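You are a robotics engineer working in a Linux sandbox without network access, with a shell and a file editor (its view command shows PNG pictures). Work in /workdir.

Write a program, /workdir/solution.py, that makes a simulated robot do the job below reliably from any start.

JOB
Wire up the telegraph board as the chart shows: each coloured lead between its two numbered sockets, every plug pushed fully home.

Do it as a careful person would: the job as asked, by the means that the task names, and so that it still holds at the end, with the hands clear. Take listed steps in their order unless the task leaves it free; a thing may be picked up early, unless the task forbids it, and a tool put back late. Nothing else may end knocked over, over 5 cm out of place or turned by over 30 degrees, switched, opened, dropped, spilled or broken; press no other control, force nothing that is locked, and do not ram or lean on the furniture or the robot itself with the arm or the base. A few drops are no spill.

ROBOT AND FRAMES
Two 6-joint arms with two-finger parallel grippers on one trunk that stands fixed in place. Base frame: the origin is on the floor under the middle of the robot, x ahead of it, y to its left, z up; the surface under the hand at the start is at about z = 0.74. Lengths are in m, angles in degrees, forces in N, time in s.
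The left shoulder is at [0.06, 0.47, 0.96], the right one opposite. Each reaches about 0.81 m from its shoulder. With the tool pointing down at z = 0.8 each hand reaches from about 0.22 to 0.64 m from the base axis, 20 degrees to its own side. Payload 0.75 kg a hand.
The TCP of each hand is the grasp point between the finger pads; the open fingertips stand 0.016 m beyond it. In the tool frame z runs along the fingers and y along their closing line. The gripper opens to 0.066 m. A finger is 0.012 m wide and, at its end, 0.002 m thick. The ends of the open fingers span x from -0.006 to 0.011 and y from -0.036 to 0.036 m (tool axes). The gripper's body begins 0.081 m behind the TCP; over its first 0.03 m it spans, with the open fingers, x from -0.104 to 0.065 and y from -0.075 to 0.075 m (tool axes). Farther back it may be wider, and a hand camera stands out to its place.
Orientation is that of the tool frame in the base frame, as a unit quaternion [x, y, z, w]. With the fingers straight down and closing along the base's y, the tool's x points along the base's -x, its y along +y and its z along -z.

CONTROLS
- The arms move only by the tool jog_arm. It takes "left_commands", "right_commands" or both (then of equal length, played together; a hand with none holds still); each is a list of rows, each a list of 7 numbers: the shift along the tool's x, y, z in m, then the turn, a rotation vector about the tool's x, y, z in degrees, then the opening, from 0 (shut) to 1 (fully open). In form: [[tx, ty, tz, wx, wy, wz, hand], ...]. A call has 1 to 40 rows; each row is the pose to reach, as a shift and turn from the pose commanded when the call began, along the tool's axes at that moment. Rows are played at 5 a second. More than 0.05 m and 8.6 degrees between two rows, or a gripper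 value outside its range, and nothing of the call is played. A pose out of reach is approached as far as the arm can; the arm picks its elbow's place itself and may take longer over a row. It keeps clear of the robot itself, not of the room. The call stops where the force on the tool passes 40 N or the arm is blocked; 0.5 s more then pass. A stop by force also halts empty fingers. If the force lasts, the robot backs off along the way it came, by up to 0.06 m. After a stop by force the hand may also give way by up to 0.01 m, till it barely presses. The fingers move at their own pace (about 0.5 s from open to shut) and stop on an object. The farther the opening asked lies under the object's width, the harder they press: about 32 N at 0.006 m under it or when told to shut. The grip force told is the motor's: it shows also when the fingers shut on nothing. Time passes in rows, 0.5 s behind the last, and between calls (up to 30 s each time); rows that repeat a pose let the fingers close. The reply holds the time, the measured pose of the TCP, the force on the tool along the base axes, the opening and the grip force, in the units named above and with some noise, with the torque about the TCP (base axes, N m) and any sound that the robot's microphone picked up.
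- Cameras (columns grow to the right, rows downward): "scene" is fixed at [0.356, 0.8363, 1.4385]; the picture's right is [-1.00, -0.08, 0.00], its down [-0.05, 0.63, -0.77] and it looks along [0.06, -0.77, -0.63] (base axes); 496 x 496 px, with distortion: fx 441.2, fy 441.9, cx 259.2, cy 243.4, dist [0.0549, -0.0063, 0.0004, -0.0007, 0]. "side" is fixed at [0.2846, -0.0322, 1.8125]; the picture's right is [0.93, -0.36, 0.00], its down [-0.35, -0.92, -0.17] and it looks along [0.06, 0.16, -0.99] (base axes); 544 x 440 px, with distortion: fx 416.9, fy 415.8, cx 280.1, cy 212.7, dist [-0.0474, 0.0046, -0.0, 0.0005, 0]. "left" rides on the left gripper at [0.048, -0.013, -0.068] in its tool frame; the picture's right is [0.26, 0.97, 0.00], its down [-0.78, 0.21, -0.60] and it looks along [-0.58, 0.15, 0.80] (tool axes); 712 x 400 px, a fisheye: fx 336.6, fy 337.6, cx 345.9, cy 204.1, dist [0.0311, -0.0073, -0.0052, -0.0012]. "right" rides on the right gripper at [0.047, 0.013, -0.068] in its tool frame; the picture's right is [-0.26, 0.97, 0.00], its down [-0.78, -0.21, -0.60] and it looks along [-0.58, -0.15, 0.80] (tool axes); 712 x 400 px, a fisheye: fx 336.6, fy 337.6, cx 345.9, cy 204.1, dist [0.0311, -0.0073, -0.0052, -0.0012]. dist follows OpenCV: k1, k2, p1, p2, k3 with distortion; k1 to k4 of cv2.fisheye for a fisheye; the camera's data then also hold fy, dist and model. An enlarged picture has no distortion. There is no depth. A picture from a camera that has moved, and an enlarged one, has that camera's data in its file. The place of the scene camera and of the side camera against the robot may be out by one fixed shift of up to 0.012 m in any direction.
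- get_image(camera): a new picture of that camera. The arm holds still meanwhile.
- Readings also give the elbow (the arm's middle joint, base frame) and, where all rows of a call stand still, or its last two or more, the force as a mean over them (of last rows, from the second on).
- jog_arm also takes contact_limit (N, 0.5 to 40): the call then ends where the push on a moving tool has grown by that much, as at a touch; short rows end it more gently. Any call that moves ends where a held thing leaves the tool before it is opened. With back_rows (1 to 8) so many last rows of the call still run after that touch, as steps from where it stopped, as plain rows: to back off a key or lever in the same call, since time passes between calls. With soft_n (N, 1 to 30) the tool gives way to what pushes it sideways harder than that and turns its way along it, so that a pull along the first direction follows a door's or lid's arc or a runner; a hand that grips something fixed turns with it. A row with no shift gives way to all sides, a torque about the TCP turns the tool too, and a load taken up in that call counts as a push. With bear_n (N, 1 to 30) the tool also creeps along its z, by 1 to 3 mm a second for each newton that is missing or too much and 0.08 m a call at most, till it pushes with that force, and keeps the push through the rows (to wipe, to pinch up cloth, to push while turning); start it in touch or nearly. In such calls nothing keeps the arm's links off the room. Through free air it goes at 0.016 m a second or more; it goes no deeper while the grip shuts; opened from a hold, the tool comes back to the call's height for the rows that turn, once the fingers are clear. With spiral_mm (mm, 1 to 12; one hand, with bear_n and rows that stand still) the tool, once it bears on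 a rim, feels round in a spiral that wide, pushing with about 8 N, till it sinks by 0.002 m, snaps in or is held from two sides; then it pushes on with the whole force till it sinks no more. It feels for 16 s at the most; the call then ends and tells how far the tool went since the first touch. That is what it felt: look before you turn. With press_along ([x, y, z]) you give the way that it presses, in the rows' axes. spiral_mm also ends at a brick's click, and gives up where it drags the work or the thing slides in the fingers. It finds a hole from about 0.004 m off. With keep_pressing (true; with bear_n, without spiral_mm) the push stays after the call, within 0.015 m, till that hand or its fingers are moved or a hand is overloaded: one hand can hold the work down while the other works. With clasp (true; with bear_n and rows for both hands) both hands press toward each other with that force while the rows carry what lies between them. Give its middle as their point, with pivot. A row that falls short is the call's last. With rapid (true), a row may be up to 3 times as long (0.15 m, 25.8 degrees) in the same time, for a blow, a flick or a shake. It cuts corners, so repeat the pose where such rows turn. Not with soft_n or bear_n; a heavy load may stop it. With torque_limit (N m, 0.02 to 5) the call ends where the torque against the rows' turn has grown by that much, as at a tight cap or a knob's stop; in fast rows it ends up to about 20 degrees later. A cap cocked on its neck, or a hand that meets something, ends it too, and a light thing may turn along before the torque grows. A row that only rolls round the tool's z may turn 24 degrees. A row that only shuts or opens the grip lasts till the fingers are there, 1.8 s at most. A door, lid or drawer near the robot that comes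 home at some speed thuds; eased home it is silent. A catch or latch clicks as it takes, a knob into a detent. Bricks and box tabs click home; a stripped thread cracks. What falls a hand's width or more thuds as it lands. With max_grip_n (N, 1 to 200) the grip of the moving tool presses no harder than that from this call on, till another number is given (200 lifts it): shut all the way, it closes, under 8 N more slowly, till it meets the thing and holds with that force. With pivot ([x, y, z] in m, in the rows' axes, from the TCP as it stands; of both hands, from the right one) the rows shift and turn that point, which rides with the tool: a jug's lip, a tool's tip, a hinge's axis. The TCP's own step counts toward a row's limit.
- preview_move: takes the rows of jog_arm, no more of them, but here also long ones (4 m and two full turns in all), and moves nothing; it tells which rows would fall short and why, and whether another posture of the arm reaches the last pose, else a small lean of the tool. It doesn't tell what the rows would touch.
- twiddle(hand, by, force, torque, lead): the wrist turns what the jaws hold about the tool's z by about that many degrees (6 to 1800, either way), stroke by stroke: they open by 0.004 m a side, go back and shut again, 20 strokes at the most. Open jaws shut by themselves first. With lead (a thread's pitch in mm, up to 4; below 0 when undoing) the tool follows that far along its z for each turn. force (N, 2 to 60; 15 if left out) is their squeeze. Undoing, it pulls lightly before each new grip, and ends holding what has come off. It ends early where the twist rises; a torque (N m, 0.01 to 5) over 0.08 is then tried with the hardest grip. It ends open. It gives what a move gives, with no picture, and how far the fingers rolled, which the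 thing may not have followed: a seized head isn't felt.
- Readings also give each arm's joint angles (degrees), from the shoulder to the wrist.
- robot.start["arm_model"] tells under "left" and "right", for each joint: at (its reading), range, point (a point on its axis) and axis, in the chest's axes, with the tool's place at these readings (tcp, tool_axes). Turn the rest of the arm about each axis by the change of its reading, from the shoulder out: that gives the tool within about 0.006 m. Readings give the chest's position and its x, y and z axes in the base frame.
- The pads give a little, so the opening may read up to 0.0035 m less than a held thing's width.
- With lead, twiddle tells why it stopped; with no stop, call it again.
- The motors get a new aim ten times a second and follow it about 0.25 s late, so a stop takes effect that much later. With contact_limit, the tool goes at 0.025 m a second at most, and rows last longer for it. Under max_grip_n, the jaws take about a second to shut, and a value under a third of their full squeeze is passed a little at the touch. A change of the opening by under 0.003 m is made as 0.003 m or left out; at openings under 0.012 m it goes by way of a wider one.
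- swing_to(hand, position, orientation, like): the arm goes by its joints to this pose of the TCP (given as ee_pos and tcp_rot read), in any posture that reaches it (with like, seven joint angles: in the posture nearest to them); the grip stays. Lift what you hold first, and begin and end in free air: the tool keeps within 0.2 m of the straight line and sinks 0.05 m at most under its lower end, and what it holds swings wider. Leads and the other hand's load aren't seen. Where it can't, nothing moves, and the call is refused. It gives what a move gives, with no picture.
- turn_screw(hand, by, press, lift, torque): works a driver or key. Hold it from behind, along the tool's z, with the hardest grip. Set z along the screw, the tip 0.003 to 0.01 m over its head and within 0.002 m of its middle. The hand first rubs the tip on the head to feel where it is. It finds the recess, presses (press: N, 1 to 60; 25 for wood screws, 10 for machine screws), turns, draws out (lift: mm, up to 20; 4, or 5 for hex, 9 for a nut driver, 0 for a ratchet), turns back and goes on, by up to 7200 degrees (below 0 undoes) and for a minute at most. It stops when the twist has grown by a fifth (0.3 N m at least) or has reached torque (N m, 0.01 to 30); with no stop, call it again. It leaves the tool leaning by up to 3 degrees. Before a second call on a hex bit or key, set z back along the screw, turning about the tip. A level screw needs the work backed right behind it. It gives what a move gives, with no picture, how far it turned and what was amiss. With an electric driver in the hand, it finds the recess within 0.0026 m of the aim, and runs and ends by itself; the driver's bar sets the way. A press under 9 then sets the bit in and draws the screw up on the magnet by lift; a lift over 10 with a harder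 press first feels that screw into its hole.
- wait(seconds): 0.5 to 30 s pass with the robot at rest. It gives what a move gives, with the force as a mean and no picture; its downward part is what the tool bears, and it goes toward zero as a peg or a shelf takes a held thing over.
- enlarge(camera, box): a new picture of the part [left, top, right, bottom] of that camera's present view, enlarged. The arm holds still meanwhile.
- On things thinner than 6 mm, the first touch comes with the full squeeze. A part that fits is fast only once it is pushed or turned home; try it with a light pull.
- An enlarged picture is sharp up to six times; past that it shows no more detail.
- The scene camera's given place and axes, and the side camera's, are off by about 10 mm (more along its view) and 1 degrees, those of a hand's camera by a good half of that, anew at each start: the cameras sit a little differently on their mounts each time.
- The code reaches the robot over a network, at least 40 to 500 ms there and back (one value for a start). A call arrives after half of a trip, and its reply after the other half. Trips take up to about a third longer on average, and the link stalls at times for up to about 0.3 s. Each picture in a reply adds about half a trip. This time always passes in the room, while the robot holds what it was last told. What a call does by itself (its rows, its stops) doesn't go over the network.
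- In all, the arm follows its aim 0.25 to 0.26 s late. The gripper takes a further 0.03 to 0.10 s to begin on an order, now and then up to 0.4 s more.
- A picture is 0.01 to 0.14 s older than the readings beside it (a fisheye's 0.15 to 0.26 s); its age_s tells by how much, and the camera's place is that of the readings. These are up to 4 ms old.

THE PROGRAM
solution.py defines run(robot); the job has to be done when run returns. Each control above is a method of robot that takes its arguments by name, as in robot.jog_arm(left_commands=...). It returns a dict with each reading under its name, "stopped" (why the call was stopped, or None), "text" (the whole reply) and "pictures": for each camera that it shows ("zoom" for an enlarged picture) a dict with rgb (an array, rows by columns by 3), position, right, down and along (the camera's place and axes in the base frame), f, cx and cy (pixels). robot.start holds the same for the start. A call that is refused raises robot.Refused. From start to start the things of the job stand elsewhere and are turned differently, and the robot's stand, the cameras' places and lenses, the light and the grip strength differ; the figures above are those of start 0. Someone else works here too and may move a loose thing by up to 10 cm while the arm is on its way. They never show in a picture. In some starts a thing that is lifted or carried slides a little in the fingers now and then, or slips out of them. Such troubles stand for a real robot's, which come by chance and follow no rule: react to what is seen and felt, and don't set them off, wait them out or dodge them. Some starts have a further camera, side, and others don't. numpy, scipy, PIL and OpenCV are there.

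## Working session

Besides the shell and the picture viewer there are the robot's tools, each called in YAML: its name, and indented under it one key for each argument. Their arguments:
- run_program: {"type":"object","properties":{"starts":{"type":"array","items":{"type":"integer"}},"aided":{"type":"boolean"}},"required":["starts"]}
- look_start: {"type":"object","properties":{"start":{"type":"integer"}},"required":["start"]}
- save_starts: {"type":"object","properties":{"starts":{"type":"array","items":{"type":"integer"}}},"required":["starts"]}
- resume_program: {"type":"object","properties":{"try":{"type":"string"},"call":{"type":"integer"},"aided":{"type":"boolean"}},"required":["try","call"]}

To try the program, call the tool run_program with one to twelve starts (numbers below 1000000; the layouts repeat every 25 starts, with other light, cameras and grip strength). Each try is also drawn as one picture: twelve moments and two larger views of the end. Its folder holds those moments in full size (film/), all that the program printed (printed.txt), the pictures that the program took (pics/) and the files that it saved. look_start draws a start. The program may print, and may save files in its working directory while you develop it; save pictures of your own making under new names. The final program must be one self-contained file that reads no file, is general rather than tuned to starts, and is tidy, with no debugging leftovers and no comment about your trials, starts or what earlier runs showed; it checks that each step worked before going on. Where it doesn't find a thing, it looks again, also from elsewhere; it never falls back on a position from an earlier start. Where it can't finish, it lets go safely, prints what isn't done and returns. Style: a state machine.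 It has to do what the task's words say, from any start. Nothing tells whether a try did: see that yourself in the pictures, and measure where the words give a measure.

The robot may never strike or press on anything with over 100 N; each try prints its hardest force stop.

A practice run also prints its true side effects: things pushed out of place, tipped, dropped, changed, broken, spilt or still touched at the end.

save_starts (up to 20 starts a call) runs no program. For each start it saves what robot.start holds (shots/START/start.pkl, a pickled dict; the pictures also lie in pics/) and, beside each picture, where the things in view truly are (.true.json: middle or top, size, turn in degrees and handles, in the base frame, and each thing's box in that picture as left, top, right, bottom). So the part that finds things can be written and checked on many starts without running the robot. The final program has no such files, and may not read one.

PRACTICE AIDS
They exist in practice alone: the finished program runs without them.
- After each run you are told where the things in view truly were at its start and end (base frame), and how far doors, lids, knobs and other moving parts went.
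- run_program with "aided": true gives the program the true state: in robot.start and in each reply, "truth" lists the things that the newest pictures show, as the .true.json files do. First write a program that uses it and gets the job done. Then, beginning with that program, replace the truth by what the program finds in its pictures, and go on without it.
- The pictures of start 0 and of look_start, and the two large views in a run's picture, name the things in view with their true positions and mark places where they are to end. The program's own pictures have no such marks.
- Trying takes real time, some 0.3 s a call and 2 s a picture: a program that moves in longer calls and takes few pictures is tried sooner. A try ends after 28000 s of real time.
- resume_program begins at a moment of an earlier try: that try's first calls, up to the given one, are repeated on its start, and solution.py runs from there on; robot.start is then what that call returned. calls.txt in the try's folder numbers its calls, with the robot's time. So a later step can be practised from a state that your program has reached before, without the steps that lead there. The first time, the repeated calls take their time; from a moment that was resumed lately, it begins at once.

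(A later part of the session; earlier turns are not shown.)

```bash
cd /workdir && cat src/a_core.py src/b_arm.py
```

```text
"""Wire up the telegraph board as its chart shows.

Both arms first calibrate themselves on the board's sockets. The chart is then read, and the
plugs are found, picked up, measured in the fingers and pushed home one by one. A plug that only
the other arm can reach is first laid down between the two. Every step is checked in a picture.

Lengths are in metres; angles are in degrees, except joint angles, which are in radians.
"""
import itertools
from collections import Counter, namedtuple

import cv2
import numpy as np
from scipy import ndimage
from scipy.optimize import least_squares
from scipy.spatial import ConvexHull
from scipy.spatial.transform import Rotation

HANDS = ("left", "right")
ZERO, UP = np.zeros(3), np.array([0.0, 0.0, 1.0])
TABLE_Z = 0.74


class Trouble(Exception):
    """A step did not work out; the state machine decides what follows."""


class Snag(Trouble):
    """Something holds the hand back."""


# ---------------------------------------------------------------- geometry

def unit(v):
    v = np.asarray(v, float)
    return v / np.linalg.norm(v, axis=-1, keepdims=True)


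def capped(v, length):
    return v * min(1.0, length / (np.linalg.norm(v) + 1e-12))


def ramp(value, low, high):
    """0 up to low, 1 from high on."""
    return np.clip((value - low) / (high - low), 0, 1)


def patch(xs, ys, z=0.0):
    """A level grid of points."""
    return np.stack(np.meshgrid(xs, ys, z), -1)[:, :, 0]


def peak_offset(before, peak, after):
    """Where the top of the parabola through three neighbouring values lies."""
    return np.clip(0.5 * (before - after) / (before - 2 * peak + after - 1e-9), -0.5, 0.5)


def spin(vector):
    """Rotation matrix of a rotation vector in radians."""
    return cv2.Rodrigues(np.asarray(vector, float))[0]


def spin_of(matrix):
    return Rotation.from_matrix(matrix).as_rotvec()


def about(axis, degrees):
    return spin(unit(axis) * np.radians(degrees))


def level(heading):
    """Horizontal unit vector with this heading."""
    return np.array([np.cos(np.radians(heading)), np.sin(np.radians(heading)), 0.0])


def heading_of(v):
    return np.degrees(np.arctan2(v[1], v[0]))


def angle_between(a, b):
    return np.degrees(np.arccos(np.clip(unit(a) @ unit(b), -1, 1)))


def turn_about(axis, a, b):
    """The turn about an axis, in radians, that takes a to b's side of it."""
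    a, b = a - axis * (axis @ a), b - axis * (axis @ b)
    return np.arctan2(axis @ np.cross(a, b), a @ b)


def attitude(heading, tilt, lean=0.0):
    """Tool axes: fingers down, tipped forward by tilt, tipped to the left by lean, then turned."""
    down = np.diag([-1.0, 1.0, -1.0])
    return about(UP, heading) @ about([1, 0, 0], lean) @ about([0, 1, 0], -tilt) @ down


class Pose:
    """A rigid frame: origin p and axes R (as columns)."""

    def __init__(self, p, R):
        self.p, self.R = np.array(p, float), np.array(R, float)

    def __matmul__(self, other):
        return Pose(self.p + self.R @ other.p, self.R @ other.R)

    def inverse(self):
        return Pose(-self.R.T @ self.p, self.R.T)

    def outward(self, points):
        return np.asarray(points) @ self.R.T + self.p

    def inward(self, points):
        return (np.asarray(points) - self.p) @ self.R

    def shifted(self, shift):
        return Pose(self.p + shift, self.R)

    def angle_to(self, other):
        return np.degrees(np.linalg.norm(spin_of(self.R.T @ other.R)))

    def toward(self, other, part):
        return Pose(self.p + part * (other.p - self.p),
                    self.R @ spin(part * spin_of(self.R.T @ other.R)))


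# ---------------------------------------------------------------- the gripper's shape

# A finger in the tool's axes, with y counted outward from the face of its pad.
FULL_OPENING = 0.066
FINGER_MIDDLE, FINGER_END = 0.0037, 0.0158
FINGERTIP = np.array([(x, y, FINGER_END) for x in (-0.0016, 0.009) for y in (0, 0.002)])
FINGER_ROOT = np.array([(-0.0239, 0.0057, -0.0542), (-0.0239, 0.027, -0.0542),
                        (0.0207, 0.0057, -0.0434), (0.0207, 0.0248, -0.0434)])
KNUCKLE = np.array([(0.0172 + 0.0099 * np.cos(a), y, -0.0494 + 0.0099 * np.sin(a))
                    for a in np.radians(range(0, 360, 30)) for y in (0.0054, 0.0268)])
CARRIAGE = np.array(list(itertools.product((-0.0239, 0.0114), (0.0057, 0.04), (-0.051, -0.074))))
FINGER_PARTS = (np.vstack([FINGERTIP, FINGER_ROOT]), KNUCKLE, CARRIAGE)
FINGER_EDGES = np.vstack([np.linspace(a, b, count + 2)[1:-1] for a, b, count in (
    ((-0.01386, 0.003, -0.0242), (-0.0016, 0, FINGER_END), 12),
    ((-0.0016, 0, FINGER_END), (0.00905, 0, FINGER_END), 6),
    ((0.00822, 0.0019, FINGER_END), (0.01482, 0.0134, -0.0142), 12))])
FINGER_HULL = np.vstack([*np.linspace(FINGERTIP, FINGER_ROOT, 7), KNUCKLE[::3], CARRIAGE])
BODY_HULL = np.array([*itertools.product((-0.104, -0.08, -0.06), (-0.025, 0.025), (-0.081, -0.12)),
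                      *itertools.product((-0.035, 0, 0.035), (-0.075, 0.075), (-0.081, -0.11)),
                      *itertools.product((0.04, 0.07), (-0.035, 0.035), (-0.055, -0.1))])


def both_fingers(points, width):
    moved = points + [0, width / 2, 0]
    return np.vstack([moved, moved * [1, -1, 1]])


# ---------------------------------------------------------------- pictures

class Lens:
    """Projection of a fisheye picture or of an enlarged, undistorted one."""

    def __init__(self, data):
        self.k = np.array(data["dist"]) if data.get("model") == "fisheye" else None
        self.focal = np.array([data["f"], data.get("fy", data["f"])])
        self.centre = np.array([data["cx"], data["cy"]]) - (0 if self.k is None else 0.5)
        self.size = np.array(data["rgb"].shape[1::-1])

    def project(self, points):
        if self.k is None:
            scale = 1 / np.maximum(points[..., 2], 1e-4)
        else:
            r = np.hypot(points[..., 0], points[..., 1]) + 1e-12
            angle = np.minimum(np.arctan2(r, points[..., 2]), 1.35)
            scale = angle * np.polyval([*self.k[::-1], 1], angle * angle) / r
        return points[..., :2] * scale[..., None] * self.focal + self.centre

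    def shows(self, pixels, margin=2):
        inside = np.all((pixels >= margin) & (pixels <= self.size - 1 - margin), axis=-1)
        if self.k is not None:
            inside &= np.linalg.norm((pixels - self.centre) / self.focal, axis=-1) < 1.06
        return inside


def camera_pose(data):
    u, _, vt = np.linalg.svd(np.stack([data["right"], data["down"], data["along"]], 1))
    return Pose(data["position"], u @ vt)


class Sight:
    """What a hand's camera can see with the tool at a pose."""

    def __init__(self, arm, tool, lens):
        self.arm, self.tool, self.lens, self.width = arm, tool, lens, arm.width
        self.camera = tool @ arm.mount

    def project(self, points):
        return self.lens.project(self.camera.inward(points))

    def behind(self, corners, points, margin):
        """Whether a convex body covers these points, to within an angle in radians."""
        planes = ConvexHull(np.vstack([self.camera.p, corners]) - self.camera.p).equations
        normals = planes[np.abs(planes[:, 3]) < 1e-9, :3]
        return (unit(points - self.camera.p) @ normals.T < margin).all(-1)

    def shows(self, points, margin=0.01):
        """Whether these points are in the picture and not behind a finger."""
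        seen = self.lens.shows(self.project(points), 4)
        y = self.tool.inward(points)[..., 1]
        for side in (-1, 1):
            across_pad = (side * self.arm.mount.p[1] > self.width / 2) | (side * y > self.width / 2 + 0.0015)
            for part in FINGER_PARTS:
                corners = self.tool.outward((part + [0, self.width / 2, 0]) * [1, side, 1])
                seen &= ~(across_pad & self.behind(corners, points, margin))
        return seen


class View(Sight):
    """A hand camera's picture, with the arm's joint angles when it was taken."""

    def __init__(self, arm, data):
        self.q = arm.solve(camera_pose(data) @ arm.nominal_mount.inverse(), arm.q)
        self.rgb = data["rgb"].astype(np.float32)
        super().__init__(arm, arm.forward(self.q + arm.offsets), Lens(data))

    def sample(self, pixels):
        """Colours at a two-dimensional array of pixels."""
        pixels = pixels.astype(np.float32)
        return cv2.remap(self.rgb, pixels[..., 0], pixels[..., 1], cv2.INTER_LINEAR,
                         borderMode=cv2.BORDER_REPLICATE)


# ---------------------------------------------------------------- arms

class Link:
    """The connection to the robot, with the newest value of each reading."""

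    def __init__(self, robot):
        self.robot, self.readings = robot, dict(robot.start)
        self.sounds = Counter()

    def call(self, name, **arguments):
        try:
            reply = getattr(self.robot, name)(**arguments)
        except self.robot.Refused as refusal:
            raise Trouble(f"{name} was refused: {refusal}")
        self.readings.update(reply)
        self.sounds.update(sound for sound in ("snap", "pop") if sound in (reply.get("heard") or ""))
        return reply


class Arm:
    """One arm. Poses are true ones: the readings corrected by the calibrated joint offsets."""

    JOINTS = [0, 1, 3, 4, 5, 6]
    SLACK = np.radians([0.1, 0.6, 0.35, 0, 0, 0])  # half of each large joint's dead band
    STIFFNESS = np.array([85, 350, 300, 60, 135, 20])  # N m per radian
    MOST_LEAD = np.radians(6)  # a joint that stays farther behind its command counts as blocked
    MOST_FORCE = 33  # N, safely under the robot's own stop

    def __init__(self, link, hand):
        self.link, self.hand = link, hand
        self.side = 1.0 if hand == "left" else -1.0
        start = link.robot.start
        model = start["arm_model"][hand]
        chest = Pose(start["chest position"], np.transpose(start["chest axes"]))
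        self.axes = unit(np.array(model["axis"])[self.JOINTS]) @ chest.R.T
        self.points = chest.outward(np.array(model["point"])[self.JOINTS])
        self.rest = np.radians(model["at"])[self.JOINTS]
        self.limits = np.radians(model["range"])[self.JOINTS]
        u, _, vt = np.linalg.svd(np.transpose(model["tool_axes"]))
        self.rest_tool = chest @ Pose(model["tcp"], u @ vt)
        picture = start["pictures"][hand]
        self.nominal_mount = self.rest_tool.inverse() @ camera_pose(picture)
        self.lens = Lens(picture)
        self.grey = np.full(3, 140.0)  # the table's colour as this arm's camera shows it
        self.mount = self.nominal_mount
        self.offsets = np.zeros(6)
        self.q = self.rest.copy()
        self.lead = np.zeros(6)  # how far each joint's command is ahead of the joint
        self.opening = min(1.0, self.width / FULL_OPENING)

    # kinematics

    def chain(self, q):
        """The tool's pose, and each joint's axis and a point on it."""
        frame, axes, points = Pose(np.zeros(3), np.eye(3)), [], []
        for axis, point, turn in zip(self.axes, self.points, q - self.rest):
            axes.append(frame.R @ axis)
            points.append(frame.outward(point))
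            R = spin(axis * turn)
            frame = frame @ Pose(point - R @ point, R)
        return frame @ self.rest_tool, np.array(axes), np.array(points)

    def forward(self, q):
        return self.chain(q)[0]

    def jacobian(self, q):
        tool, axes, points = self.chain(q)
        return tool, np.vstack([np.cross(axes, tool.p - points).T, axes.T])

    def solve(self, pose, q):
        """Joint angles for a pose, from a nearby posture on."""
        for _ in range(40):
            tool, J = self.jacobian(q)
            miss = np.r_[pose.p - tool.p, spin_of(pose.R @ tool.R.T)]
            if np.abs(miss).max() < 1e-6:
                break
            step = np.linalg.solve(J.T @ J + 1e-6 * np.eye(6), J.T @ miss)
            q = q + step * min(1.0, 0.3 / np.abs(step).max())
        return q

    def posture(self, pose):
        """Joint angles for a pose, elbow up and wrist bent down, and the reach left to spare."""
        shoulder, elbow, wrist = self.points[[1, 2, 4]]
        upper, fore = np.linalg.norm(elbow - shoulder), np.linalg.norm(wrist - elbow)

        def triangle(centre):
            v = centre - shoulder
            d = np.linalg.norm(v)
            bend, lift = np.arccos(np.clip([(d * d - upper ** 2 - fore ** 2) / (2 * upper * fore),
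                                            (d * d + upper ** 2 - fore ** 2) / (2 * upper * d)], -1, 1))
            return v, bend, lift + np.arcsin(v[2] / d)

        v0, bend0, lift0 = triangle(wrist)
        v, bend, lift = triangle(pose.outward(self.rest_tool.inward(wrist)))
        turns = [turn_about(self.axes[0], v0, v), lift0 - lift, bend - bend0]
        R = spin(self.axes[0] * turns[0]) @ spin(self.axes[1] * turns[1]) @ spin(self.axes[2] * turns[2])
        z0, z = self.rest_tool.R[:, 2], R.T @ pose.R[:, 2]
        turns += [turn_about(self.axes[3], z0, z),
                  np.radians(angle_between(wrist - elbow, z) - angle_between(wrist - elbow, z0))]
        R = R @ spin(self.axes[3] * turns[3]) @ spin(self.axes[4] * turns[4])
        turns.append(turn_about(self.axes[5], self.rest_tool.R[:, 0], R.T @ pose.R[:, 0]))
        distance = np.linalg.norm(v)
        return (self.rest + turns + np.pi) % (2 * np.pi) - np.pi, min(upper + fore - distance, distance - 0.2)

    def ease(self, pose):
        """How well the arm can take a pose: 1 with room on all sides, 0 at a limit, below 0 not at all."""
        q, spare = self.posture(pose)
        q = q - self.offsets
        room = np.degrees(np.minimum(q - self.limits[:, 0], self.limits[:, 1] - q)).min()
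        return min(1.0, (spare - 0.008) / 0.04, (room - 6) / 10, (np.degrees(q[4]) - 10) / 12,
                   (115 - abs(np.degrees(q[3]))) / 20)

    # readings

    def reading(self, name):
        return self.link.readings[f"{self.hand}_{name}"]

    @property
    def width(self):
        return self.reading("width")

    @property
    def force(self):
        """The force that the tool exerts, with the joints' friction in it."""
        return -np.array(self.reading("ft_force"))

    @property
    def pose(self):
        return self.forward(self.q + self.offsets)

    def read_joints(self):
        read = Pose(self.reading("ee_pos"), Rotation.from_quat(self.reading("tcp_rot")).as_matrix())
        self.q = self.solve(read, np.radians(self.reading("joint angles"))[self.JOINTS])

    def look(self):
        return View(self, self.link.call("get_image", camera=self.hand)["pictures"][self.hand])

    def look_closely(self, point, span):
        """An enlarged picture of about span metres around a point."""
        seen = (self.pose @ self.mount).inward(point)
        half = np.clip(0.5 * span / np.linalg.norm(seen) * self.lens.focal[0], 50, 190)
        middle = np.clip(self.lens.project(seen), half, self.lens.size - half)
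        box = [int(v) for v in np.r_[middle - half, middle + half]]
        return View(self, self.link.call("enlarge", camera=self.hand, box=box)["pictures"]["zoom"])

    # motion

    def play(self, commands, pause=0):
        """Command these joint angles one after the other. Raises Trouble if the arm is stopped."""
        start = self.forward(self.q + self.lead)
        path = [start]
        for pose in map(self.forward, commands):
            count = int(max(np.linalg.norm(pose.p - path[-1].p) / 0.048, path[-1].angle_to(pose) / 8.2)) + 1
            path += [path[-1].toward(pose, (k + 1) / count) for k in range(count)]
        path = path[1:] + path[-1:] * pause
        while path:
            part, path = path[:40], path[40:]
            rows = [[*map(float, start.inward(pose.p)),
                     *map(float, np.degrees(spin_of(start.R.T @ pose.R))), self.opening] for pose in part]
            reply = self.link.call("jog_arm", **{f"{self.hand}_commands": rows})
            self.read_joints()
            if reply["stopped"] or "out of reach" in reply["text"]:
                self.lead = np.zeros(6)
                if reply["stopped"]:
                    raise Snag(f"the {self.hand} arm was stopped: {reply['stopped']}")
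                raise Trouble(f"a row was out of the {self.hand} arm's reach")
            start = part[-1]
        self.lead = commands[-1] - self.q

    def move(self, *poses, step=0.035, pause=0):
        """Go through these poses in free air, on straight lines where the wrist allows it."""
        q, here, lead, commands = self.q + self.offsets, self.pose, self.lead, []
        for pose in poses:
            if self.ease(pose) < -0.1:
                raise Trouble(f"a pose is out of the {self.hand} arm's reach")
            goal = self.posture(pose)[0]
            count = int(max(np.linalg.norm(pose.p - here.p) / step, here.angle_to(pose) / 6,
                            np.degrees(np.abs(goal - q).max()) / 9)) + 1
            parts = np.arange(1, count + 1) / count
            path = [self.posture(here.toward(pose, part))[0] for part in parts]
            if (np.abs(np.diff([q] + path, axis=0)).max() > np.radians(16)
                    or min(p[4] for p in path) < np.radians(8)):
                parts = np.arange(1, 2 * count + 1) / (2 * count)
                path = [self.posture(Pose(here.toward(pose, part).p, self.forward(q + part * (goal - q)).R))[0]
                        for part in parts]
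            for point in path:
                lead = np.clip(lead + 2 * (point - q), -self.SLACK, self.SLACK)
                commands.append(point - self.offsets + lead)
                q = point
            here = pose
        self.play(commands, pause)
        self.lead = lead

    def way_up(self, height):
        """The pose, if one is needed and within reach, that brings the tool straight up to this height."""
        pose = self.pose.shifted(UP * (height - self.pose.p[2]))
        return [pose] if height > self.pose.p[2] + 0.005 and self.ease(pose) > -0.1 else []

    def settle(self, pose, tolerance):
        """Make up for what the soft joints have left of a move."""
        for _ in range(3):
            if np.linalg.norm(pose.p - self.pose.p) > tolerance:
                self.play([self.posture(pose)[0] - self.offsets + self.lead], pause=1)

    def nudge(self, point, shift=ZERO, turn=ZERO, load=ZERO):
        """Shift a point that rides with the tool, turn the tool about it, and add to the force at it.

        What a joint cannot keep up of the force is given as a short shove.
        """
        q = self.q + self.offsets
        tool, J = self.jacobian(q)
        R = spin(turn) @ tool.R
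        motion = self.solve(Pose(tool.outward(point) + shift - R @ point, R), q) - q
        strain = J.T @ np.r_[load, np.cross(tool.R @ point, load)] / self.STIFFNESS
        lead = self.lead + motion + strain
        shove = [self.q + lead] * 2 if np.abs(lead).max() > self.MOST_LEAD else []
        self.play([*shove, self.q + np.clip(lead, -self.MOST_LEAD, self.MOST_LEAD)])

    def creep(self, point, goal, way, step, turn=ZERO):
        """One step along a way, steering a point that rides with the tool onto the line to a goal."""
        miss = goal - self.pose.outward(point)
        self.nudge(point, step * way + 0.65 * capped(miss - way * (way @ miss), 0.005), turn)

    def press(self, point, force, turn=ZERO):
        """Bring the force at a point that rides with the tool nearer to this one."""
        self.nudge(point, turn=turn, load=0.75 * capped(capped(force, self.MOST_FORCE) - self.force, 11))

    def relax(self):
        """Stop pressing on whatever the hand touches."""
        self.play([self.q + np.clip(self.lead, -self.SLACK, self.SLACK)])

    def set_fingers(self, width):
        self.opening = width / FULL_OPENING
        self.play([self.q + self.lead], pause=2)
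```

```bash
cd /workdir && cat src/c_board.py src/e_chart.py; cat src/z_dev.py
```

```text
# ---------------------------------------------------------------- board and calibration

SOCKET_ROW = np.array([(2 - k // 2) * 0.135 + (0.5 - k % 2) * 0.052 for k in range(10)])
SOCKET_HEIGHT = 0.037
RING_RADIUS, HOLE_RADIUS = 0.0079, 0.003
SPOKES = np.array([(0.0, np.cos(a), np.sin(a)) for a in np.radians(range(0, 360, 5))])


def table_grey(view):
    """The table's colour in a picture that shows some of it."""
    points = patch(np.linspace(0.28, 0.6, 60), np.linspace(-0.4, 0.6, 120), TABLE_Z)
    rgb = view.sample(view.project(points))[view.shows(points, 0.08)]
    rgb = rgb[(rgb.min(1) > 0.72 * rgb.max(1)) & (rgb.max(1) > 75)]
    return np.median(rgb, 0) if len(rgb) > 100 else view.arm.grey


def brassiness(view, pixels):
    rgb = view.sample(pixels) / view.arm.grey
    return 0.5 * (rgb[..., 0] + rgb[..., 1]) - rgb[..., 2], rgb.mean(-1)


def find_rings(view, face, reach, sizes=(1.0,)):
    """Brass rings within reach of the socket row, as (y, z) on the plane of the board's face."""
    cell, half = 0.0005, int(22 * max(sizes))
    ys = np.arange(SOCKET_ROW[-1] - 2 * reach - 0.012, SOCKET_ROW[0] + 2 * reach + 0.012, cell)
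    zs = np.arange(-reach - 0.012, reach + 0.012, cell)
    Y, Z = np.meshgrid(ys, zs)
    pixels = view.project(face.outward(np.stack([0 * Y, Y, Z], -1)))
    yellow, bright = (channel.astype(np.float32) for channel in brassiness(view, pixels))
    radii = [np.hypot(*np.mgrid[-half:half + 1, -half:half + 1]) * cell / size for size in sizes]
    shapes = [cv2.GaussianBlur(((r < RING_RADIUS) & (r > HOLE_RADIUS)).astype(np.float32), (0, 0), 1.5) for r in radii]
    scores = np.array([cv2.matchTemplate(yellow, shape, cv2.TM_CCOEFF_NORMED) for shape in shapes])
    score = scores.max(0)
    peaks = (score > 0.78) & (score == cv2.dilate(score, np.ones((15, 15))))
    rings = []
    for i, j in np.argwhere(peaks[1:-1, 1:-1]) + 1:
        part, k = np.s_[i:i + 2 * half + 1, j:j + 2 * half + 1], scores[:, i, j].argmax()
        brass, plate = shapes[k] > 0.8, np.abs(radii[k] - RING_RADIUS - 0.0022) < 0.0008
        brightness = np.median(bright[part][brass])
        if (view.lens.shows(pixels[part][radii[k] < RING_RADIUS + 0.001], 1).all()
                and np.median(bright[part][plate]) < 0.7 * brightness
                and np.median(yellow[part][brass]) > 0.2 * brightness):
            dy, dz = peak_offset(*score[i, j - 1:j + 2]), peak_offset(*score[i - 1:i + 2, j])
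            rings.append((ys[j + half] + dy * cell, zs[i + half] + dz * cell))
    return np.array(rings).reshape(-1, 2)


def number_row(rings, doubt):
    """Number a row of rings that may be seen up to doubt away from its place: {socket: ring}."""
    best = {}
    for trio in itertools.combinations(np.argsort(-rings[:, 0]), 3):
        y, z = rings[list(trio)].T
        if y[0] - y[2] < 0.17:
            continue
        in_line = np.abs(rings[:, 1] - z[0] - (rings[:, 0] - y[0]) * (z[2] - z[0]) / (y[2] - y[0])) < 0.004
        if not in_line[trio[1]] or in_line.sum() <= len(best):
            continue
        for sockets in itertools.product(*(np.flatnonzero(np.abs(SOCKET_ROW - v) < doubt) for v in y)):
            s = SOCKET_ROW[list(sockets)]
            if not (s[0] > s[1] > s[2] and 0.65 < (y[0] - y[2]) / (s[0] - s[2]) < 1.5):
                continue
            scale, shift, slant = np.linalg.lstsq(np.stack([s, np.ones(3), -s * y], 1), y, rcond=None)[0]
            gaps = np.abs(((scale * SOCKET_ROW + shift) / (1 + slant * SOCKET_ROW))[:, None] - rings[:, 0])
            gaps[:, ~in_line] = 1
            found = {k: gaps[k].argmin() for k in range(10) if gaps[k].min() < 0.003}
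            if abs(slant) < 0.9 and len(found) > len(best):
                best = found
    return best


class Board:
    """The board's face, and the arms' calibration, fitted to every sighting of the sockets.

    The face's x points into the sockets, its y along their row, and its origin is the row's middle.
    """

    ARM_SPREAD = np.r_[np.radians([0.8, 0.5, 0.5, 2.5, 1.5, 2.5]), [0.006] * 3, np.radians([0.4] * 3)]
    SPREAD = np.r_[0.1, 0.1, 0.001, 0.3, ARM_SPREAD, ARM_SPREAD]

    def __init__(self, arms):
        self.arms = arms
        self.expected = np.r_[0.55, 0.1, TABLE_Z + SOCKET_HEIGHT, 0.0, np.zeros(24)]
        self.forget()

    def forget(self):
        self.sightings, self.finger_maps = [], {}
        self.adopt(self.expected)

    def adopt(self, values):
        self.values = values
        self.face = Pose(values[:3], spin(UP * values[3]))
        self.heading = np.degrees(values[3])
        self.table = values[2] - SOCKET_HEIGHT
        for arm, own in zip(self.arms, values[4:].reshape(2, 12)):
            arm.offsets = own[:6]
            arm.mount = Pose(arm.nominal_mount.p + own[6:9], spin(own[9:]) @ arm.nominal_mount.R)

    def socket(self, index):
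        """A socket's frame, which is that of a plug seated in it."""
        return Pose(self.face.outward([0, SOCKET_ROW[index], 0]), self.face.R)

    def clearance(self, tool, width):
        """How far a hand keeps off the board, with its base plate and the things on top of it."""
        points = self.face.inward(tool.outward(np.vstack([both_fingers(FINGER_HULL, width), BODY_HULL])))
        steps = np.array([(-0.008, -0.028), (0.0, 0.031), (0.012, 0.103)])
        return np.maximum(steps[:, 0] - points[:, :1], points[:, 2:] - steps[:, 1]).min()

    def note_sockets(self, view):
        """Keep the sockets that a picture shows; returns their number."""
        if any(arm is view.arm for arm, *_ in self.sightings):
            rings = find_rings(view, self.face, 0.02)
            gaps = np.hypot(SOCKET_ROW[:, None] - rings[:, 0], rings[:, 1])
            found = {k: gaps[k].argmin() for k in range(10) if gaps[k].min(initial=1) < 0.02}
        else:
            rings = find_rings(view, self.face, 0.11, (0.8, 1.0, 1.25))
            found = number_row(rings, 0.065 if self.sightings else 0.2)
            if len(found) < 5 or not (self.sightings or min(found) < 2 and max(found) > 7):
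                return 0
        if found:
            points = self.face.outward([[0, *rings[i]] for i in found.values()])
            self.sightings.append((view.arm, view.q, list(found), unit(view.camera.inward(points))))
        return len(found)

    def note_fingers(self, views):
        """Keep each pixel's distance from the open fingers, which are what stays dark in all views."""
        still = np.percentile([view.rgb.mean(-1) for view in views], 75, axis=0).astype(np.float32)
        large = cv2.resize(still, None, fx=4, fy=4, interpolation=cv2.INTER_CUBIC)
        dark = (large < 0.62 * np.median(still[20:150, 250:450])).astype(np.uint8)
        distance = cv2.distanceTransform(1 - dark, cv2.DIST_L2, 5) - cv2.distanceTransform(dark, cv2.DIST_L2, 5)
        self.finger_maps[views[0].arm] = cv2.GaussianBlur(distance / 4, (0, 0), 1).astype(float)

    def misses(self, values):
        """How far sockets and fingers were seen from where they should be, in about a third of a pixel."""
        self.adopt(values)
        sockets = self.face.outward(SOCKET_ROW[:, None] * [0, 1, 0])
        parts = [1000 * (unit((arm.forward(q + arm.offsets) @ arm.mount).inward(sockets[numbers])) - rays)
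                 for arm, q, numbers, rays in self.sightings]
        for arm, distance in self.finger_maps.items():
            pixels = arm.lens.project(arm.mount.inward(both_fingers(FINGER_EDGES, FULL_OPENING)))
            gaps = ndimage.map_coordinates(distance, 4 * pixels[:, ::-1].T + 1.5, order=1, mode="nearest")
            parts.append(0.7 * gaps[:, None] * [1, 0, 0])
        return np.concatenate(parts).ravel()

    def fit(self):
        """Refit everything; returns the typical miss."""
        weights = np.ones_like(self.misses(self.values))
        for _ in range(3):
            values = least_squares(
                lambda v: np.r_[weights * self.misses(v), 0.6 * (v - self.expected) / self.SPREAD],
                self.values, x_scale=self.SPREAD, max_nfev=6).x
            misses = np.linalg.norm(self.misses(values).reshape(-1, 3), axis=1)
            weights = np.repeat(1 / np.sqrt(1 + (misses / 1.5) ** 2), 3)
        return np.median(misses)


def fit_ring(view, socket, cover):
    """The socket as a close picture shows it, with part of its ring behind the body cover."""
    for reach in (0.004, 0.002, 0.001):
        radii = RING_RADIUS + np.arange(-reach - 0.0005, reach + 0.00055, 0.0001)
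        points = socket.outward(radii[:, None] * SPOKES[:, None])
        yellow, _ = brassiness(view, view.project(points))
        seen = view.shows(points, 0.008) & ~view.behind(cover, points, 0.012)
        drop = (yellow[:, :-6] - yellow[:, 6:]) * (seen[:, :-6] & seen[:, 6:] & (yellow[:, 6:] < 0.6 * yellow[:, :-6]))
        rows = np.flatnonzero(drop.max(1) > max(0.12, 0.5 * drop.max()))
        if len(rows) < 14:
            return None
        near = np.abs(np.arange(drop.shape[1]) - drop.argmax(1)[:, None]) <= 5
        share = np.maximum(drop - 0.3 * drop.max(1, keepdims=True), 0)[rows] * near[rows]
        edge = socket.outward((share @ radii[3:-3] / share.sum(1))[:, None] * SPOKES[rows]) - view.camera.p

        def gaps(shift):
            centre = socket.outward(shift) - view.camera.p
            on_face = edge * (centre @ socket.R[:, 0] / (edge @ socket.R[:, 0]))[:, None]
            return (np.linalg.norm(on_face - centre, axis=1) - RING_RADIUS) / 0.0002

        shift = least_squares(lambda v: np.r_[gaps(v), v[0] / 0.00002], np.zeros(3),
                              x_scale=0.001, loss="soft_l1", f_scale=0.5).x
        socket = socket.shifted(socket.R @ shift)
    return socket if (np.abs(gaps(np.zeros(3))) < 1.5).sum() >= 14 else None


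# ---------------------------------------------------------------- the chart

def dark_blocks(dark):
    """The corners of each block-shaped patch: top left, top right, bottom right, bottom left."""
    blocks = []
    for contour in cv2.findContours(dark, cv2.RETR_EXTERNAL, cv2.CHAIN_APPROX_NONE)[0]:
        hull = cv2.convexHull(contour)[:, 0]
        corners = hull[(hull @ [[-1, 1, 1, -1], [-1, -1, 1, 1]]).argmax(0)].astype(np.float32)
        area = cv2.contourArea(hull)
        if 1200 < area < 12000 and min(cv2.contourArea(contour), cv2.contourArea(corners)) > 0.6 * area:
            blocks.append(corners)
    return sorted(blocks, key=lambda corners: corners[:, 0].mean())


def read_chart(view, plane):
    """The colour of the line that leaves each of the chart's ten terminals, or None if unsure.

    The chart draws the five units as dark blocks in a row, with two lines going down from each.
    """
    z, y = np.mgrid[0.16:-0.16:-0.001, 0.4:-0.4:-0.001]
    points = plane.outward(np.stack([0 * y, y, z], -1))
    rgb, seen = view.sample(view.project(points)), view.shows(points)
    if seen.sum() < 20000:
        return None
    dark = seen & (rgb.max(-1) < 0.5 * np.percentile(rgb.max(-1)[seen], 75))
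    blocks = dark_blocks(cv2.morphologyEx(dark.astype(np.uint8), cv2.MORPH_OPEN, np.ones((3, 3))))
    square = np.float32([(0, 0), (1, 0), (1, 1), (0, 1)])
    for row in itertools.combinations(blocks, 5):
        steps = np.diff([corners[2:].mean(0) for corners in row], axis=0)
        if np.linalg.norm(np.diff(steps, axis=0), axis=1).max() > 0.15 * np.linalg.norm(steps, axis=1).mean():
            continue
        colours = []
        for corners in row:
            warp = cv2.getPerspectiveTransform(square, corners)
            below = cv2.warpPerspective(rgb, warp @ [[0.01, 0, 0], [0, 0.01, 1.04], [0, 0, 1]], (100, 7),
                                        flags=cv2.INTER_LINEAR | cv2.WARP_INVERSE_MAP).mean(0)
            paper = np.median(np.vstack([below[:12], below[44:56], below[88:]]), 0)
            for part in below[12:44], below[56:88]:
                widths = {colour: likeness(part / paper, colour).sum() for colour in TINTS if colour != "white"}
                colours.append(max(widths, key=widths.get) if max(widths.values()) > 3 else "white")
        if all(colours.count(colour) == 2 for colour in TINTS):
            return colours
    return None


# ================= development harness (not part of the final program)
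import pickle as _pk, builtins as _b, time as _time, traceback as _tb, os as _os, sys as _sys
_LOG = []; _PICS = {}; _OUT = open("out.txt", "w"); _N = [0]; _SNAP = {}; _J = [None]; _NOTES = {}; _BASE = [0]
np.set_printoptions(precision=1, suppress=True, linewidth=200)
def _say(*a): _b.print(f"[{_N[0]}]", *a, file=_OUT, flush=True)
def print(*a):
    _say('!!', *a); _b.print(f"[{_N[0]}]", *a)
_call = Link.call
def _logged(self, name, **k):
    r = _call(self, name, **k); _N[0] += 1
    _LOG.append((_N[0], name, k, {a: b for a, b in self.readings.items() if a not in ("pictures", "arm_model")}, r.get("heard"), _sys._getframe(2).f_code.co_name))
    if r.get("heard") and r["heard"] != "snap": _say("HEARD", r["heard"])
    for c, p in r["pictures"].items():
        _PICS[_N[0]] = dict({a: b for a, b in p.items() if a != "rgb"}, cam=k.get("camera"), box=k.get("box"))
    return r
Link.call = _logged
def _mm(v): return np.round(1000 * np.asarray(v), 1)
def _pl(p): return f"{_mm(p.outward(PLUG_MIDDLE)).round()} h{heading_of(p.R[:, 0]):.0f}" if p else None
def _hd(h): return f"{_mm(h.outward(GRIP_POINT))[[0, 2]]} p{np.degrees(np.arcsin(h.R[2, 0])):.1f}"
def _freeze(j):
    def A(a): return a and a.hand
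    def PL(p): return p and tuple(p._replace(grip=(A(p.grip.arm), *p.grip[1:4], tuple(p.grip.pinch)), plug=_P(p.plug), spot=_P(p.spot)))
    plan = PL(j.plan)
    return dict(values=j.board.values, arm=A(j.arm), wiring=j.wiring, colour=j.colour, plan=plan, held=_P(j.held), socket=_P(j.socket), home=dict(j.home), order=j.order, tangled=set(j.tangled), stuck=dict(j.stuck), top=j.uppermost,
                seated={k: (PL(a), _P(p), _P(s), f) for k, (a, p, s, f) in j.seated.items()}, patience=dict(j.patience), setbacks=dict(j.setbacks), last={k: list(v) for k, v in j.table.last_seen.items()},
                arms=[(a.grey, a.lead, a.opening) for a in j.arms], clutter=(j.table.clutter * 255).astype(np.uint8)[::2, ::2], ncal=len(j.board.finger_maps))
def _P(p): return p and (p.p, p.R)
def _thaw(j, d):
    def A(h): return h and j.arms[HANDS.index(h)]
    def P(p): return p and Pose(*p)
    j.board.adopt(d['values']); j.arm = A(d['arm']); j.wiring = d['wiring']; j.colour = d['colour']; j.held = P(d['held']); j.socket = P(d['socket']); j.home = dict.fromkeys(d['home'], 0); j.order = d.get('order', LEAD_ORDER); j.tangled = set(d.get('tangled', ())); j.stuck.update(d.get('stuck', {})); j.uppermost = d.get('top')
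    def PL(t): c, plug, g, s, spot = t; return Plan(c, P(plug), Grip(A(g[0]), *g[1:4], Pinch(*g[4]) if len(g) > 4 else PINCHES[0]), s, P(spot))
    j.plan = d['plan'] and PL(d['plan'])
    j.seated = {k: Seat(PL(a), P(p), P(s), f[0] if f else np.array([6., -6, -2])) for k, (a, p, s, *f) in d['seated'].items()}; j.patience.update(d.get('patience', {})); j.setbacks = Counter(d['setbacks']); j.table.last_seen = d['last']
    for a, (g, l, o) in zip(j.arms, d['arms']): a.grey, a.lead, a.opening = g, l, o
    j.table.clutter = cv2.resize(d['clutter'], j.table.SIZE[::-1]).astype(np.float32) / 255
    j.board.finger_maps = {a: None for a in j.arms[:d['ncal']]}
def _wrap(owner, name, after=None, before=None):
    f = getattr(owner, name) if not isinstance(owner, dict) else owner[name]
    def g(*a, **k):
        memo = before(*a, **k) if before else None
        r = f(*a, **k)
        if after: after(r, memo, *a, **k)
        return r
    g.__name__ = name
    if isinstance(owner, dict): owner[name] = g
    else: setattr(owner, name, g)
class _Stop(Exception): pass
def _state(name):
    def before(j):
        _SNAP[_N[0]] = name, _freeze(j)
        if _DEV.get('stop') and _DEV['stop'](j, name) or _N[0] > _DEV.get('most', 800): raise _Stop()
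        if name in ('pick_up', 'lay_down'):
            p = j.plan; g = p.grip
            _say(name, j.colour, g.arm.hand[0], g[1:4], _pl(p.plug), '->', p.socket + 1 if p.spot is None else _pl(p.spot), f'cost {p.cost:.1f}')
        elif name == 'study_chart':
            _say('face', _mm(j.board.face.p), round(j.board.heading, 2))
        elif name in ('recover', 'inspect', 'finish', 'draw_free', 'pull_out'): _say(name)
    _wrap(Job, name, None, before)
for _n in 'calibrate study_chart survey_table choose_lead find_plug pick_up examine draw_free lay_down insert confirm pull_out inspect recover finish'.split(): _state(_n)
_LAST = {}
_wrap(Job, 'survey_table', lambda r, m, j: _say('order', '' if j.order == LEAD_ORDER else '!!', j.order, [len(j.table.last_seen[c]) for c in LEAD_ORDER]))
_wrap(Job, 'examine', lambda r, m, j: _say('!! put back') if j.plan.spot is j.plan.plug else None)
def _fitted(r, m, view, guess, colour, prior):
    _LAST.setdefault('fits', []).append(r); _NOTES.setdefault(_N[0], []).append((prior.__name__, colour, _P(guess), _P(r[0]), r[1]))
_wrap(globals(), 'fit_plug', _fitted)
def _ring(r, m, view, socket, cover):
    _LAST['ring'] = r and _mm(socket.inward(r.p)); _NOTES.setdefault(_N[0], []).append(('ring', None, _P(socket), _P(r), 0))
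_wrap(globals(), 'fit_ring', _ring)
_wrap(Job, 'measure_hold', lambda r, m, j: _say('  hold', _hd(m), '->', _hd(j.held), f"ag {max(n[4] for n in _NOTES[_N[0]]):.2f}/{len(_NOTES[_N[0]])}"), lambda j: j.held)
_wrap(Job, 'gap', lambda r, m, j, i: _say('  gap', i + 1, _mm(r), '. ag', round(max(float(f[1]) for f in _LAST['fits'][-3:]), 2), 'ring', _LAST['ring']))
_wrap(Job, 'grasp', lambda r, m, j, plug: _say('  grasp', j.plan.grip.pinch[:2], 'w', j.arm.width, 'off', _mm(m.outward(GRIP_POINT)), 'plug dz', _mm(plug.outward(PLUG_MIDDLE)[2] - j.board.table - PLUG_RADIUS), 'open', _mm(_LAST['open'])),
      lambda j, plug: (_LAST.update(open=j.arm.width), j.arm.pose.inverse() @ plug)[1])
_TR = []
def _creep(r, m, arm, point, goal, way, step, turn=None): _TR.append((step, arm.pose.outward(point), None, arm.force, goal, way))
_wrap(Arm, 'creep', _creep)
_wrap(Arm, 'press', lambda r, m, arm, point, force, turn=None: _TR.append((None, arm.pose.outward(_J[0].held.outward(PIN_TIP)), force, arm.force)))
def _pushed(r, m, j, drag, efforts):
    socket = j.socket
    T = np.array([socket.inward(t[1]) for t in _TR]); k = sum(t[0] is not None for t in _TR); e = np.argmin(np.abs(T[:, 0] + 0.0005))
    _say('  push', j.plan.socket + 1, 'IN' if j.tip()[0] > 0.0045 else 'JAM', 'snap' if j.link.sounds['snap'] > m else 'SILENT', 'n', k, len(T) - k, 'ring', _LAST.get('ring'), 'entry', _mm(T[e]), 'idle', drag[0].round(),
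         ' '.join(f'{1000 * p[0]:.1f}/{t[3][0]:.0f}' for p, t in zip(T[max(k - 1, 0):], _TR[max(k - 1, 0):])), ('STOP ' + j.link.readings['stopped'][30:75]) if j.link.readings['stopped'] else '')
    _TR.clear()
_wrap(Job, 'push', _pushed, lambda j, *a: j.link.sounds['snap'])
_wrap(Job, 'steer_in', None, lambda j, aim: _TR.clear())
_wrap(Job, 'take_seated', lambda r, m, j, gap: _TR.clear())
_wrap(Job, 'pull_out', lambda r, m, j: _say('  pulled', ' '.join(f'{1000 * j.socket.inward(t[1])[0]:.1f}/{t[3][0]:.0f}' for t in _TR)))
def _lowered(r, m, j, *a):
    if _DEV.get('lower'): _say('  lower', [(float(_mm(t[0])), float(_mm(t[5] @ (t[4] - t[1])))) for t in _TR])
_wrap(Job, 'lower', _lowered, lambda j, *a: _TR.clear())
def _watch(r, m, arm, *a, **k):
    if _sys._getframe(2).f_code.co_name == 'draw_free':
        if _DEV.get('film') == 1 or _DEV.get('film') and k.get('pause'): arm.link.call('get_image', camera='scene')
_wrap(Arm, 'move', _watch)
def run(robot):
    t = _time.process_time(); first = None
    try:
        if 'resume' in _DEV:
            now = robot.start; src = _DEV['resume']
            old = _pk.load(open(f'/workdir/runs/{src[0]}/log.pkl', 'rb'))
            robot.start = old['start']; j = Job(robot); j.link.readings.update(now)
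            name, d = old['snap'][src[1]]; _thaw(j, d); _N[0] = src[1]
            for a in j.arms: a.read_joints()
            j.calibrate = getattr(j, src[2] if len(src) > 2 else name)
            if _DEV.get('prepare'): _DEV['prepare'](j)
        else: j = Job(robot)
        _J[0] = j; j.run()
    except _Stop: pass
    except Exception:
        _say(_tb.format_exc()); _b.print(_tb.format_exc()[-1200:])
    finally:
        _say("cpu", _time.process_time() - t, 'home', sorted(k + 1 for k in _J[0].home), 't', _J[0].link.readings['t'])
        st = dict(robot.start); st['pictures'] = {h: dict(st['pictures'][h], rgb=np.zeros(st['pictures'][h]['rgb'].shape[:2], bool)) for h in HANDS}
        _pk.dump(dict(log=_LOG, pics=_PICS, start=st, snap=_SNAP, notes=_NOTES), open("log.pkl", "wb"))
```

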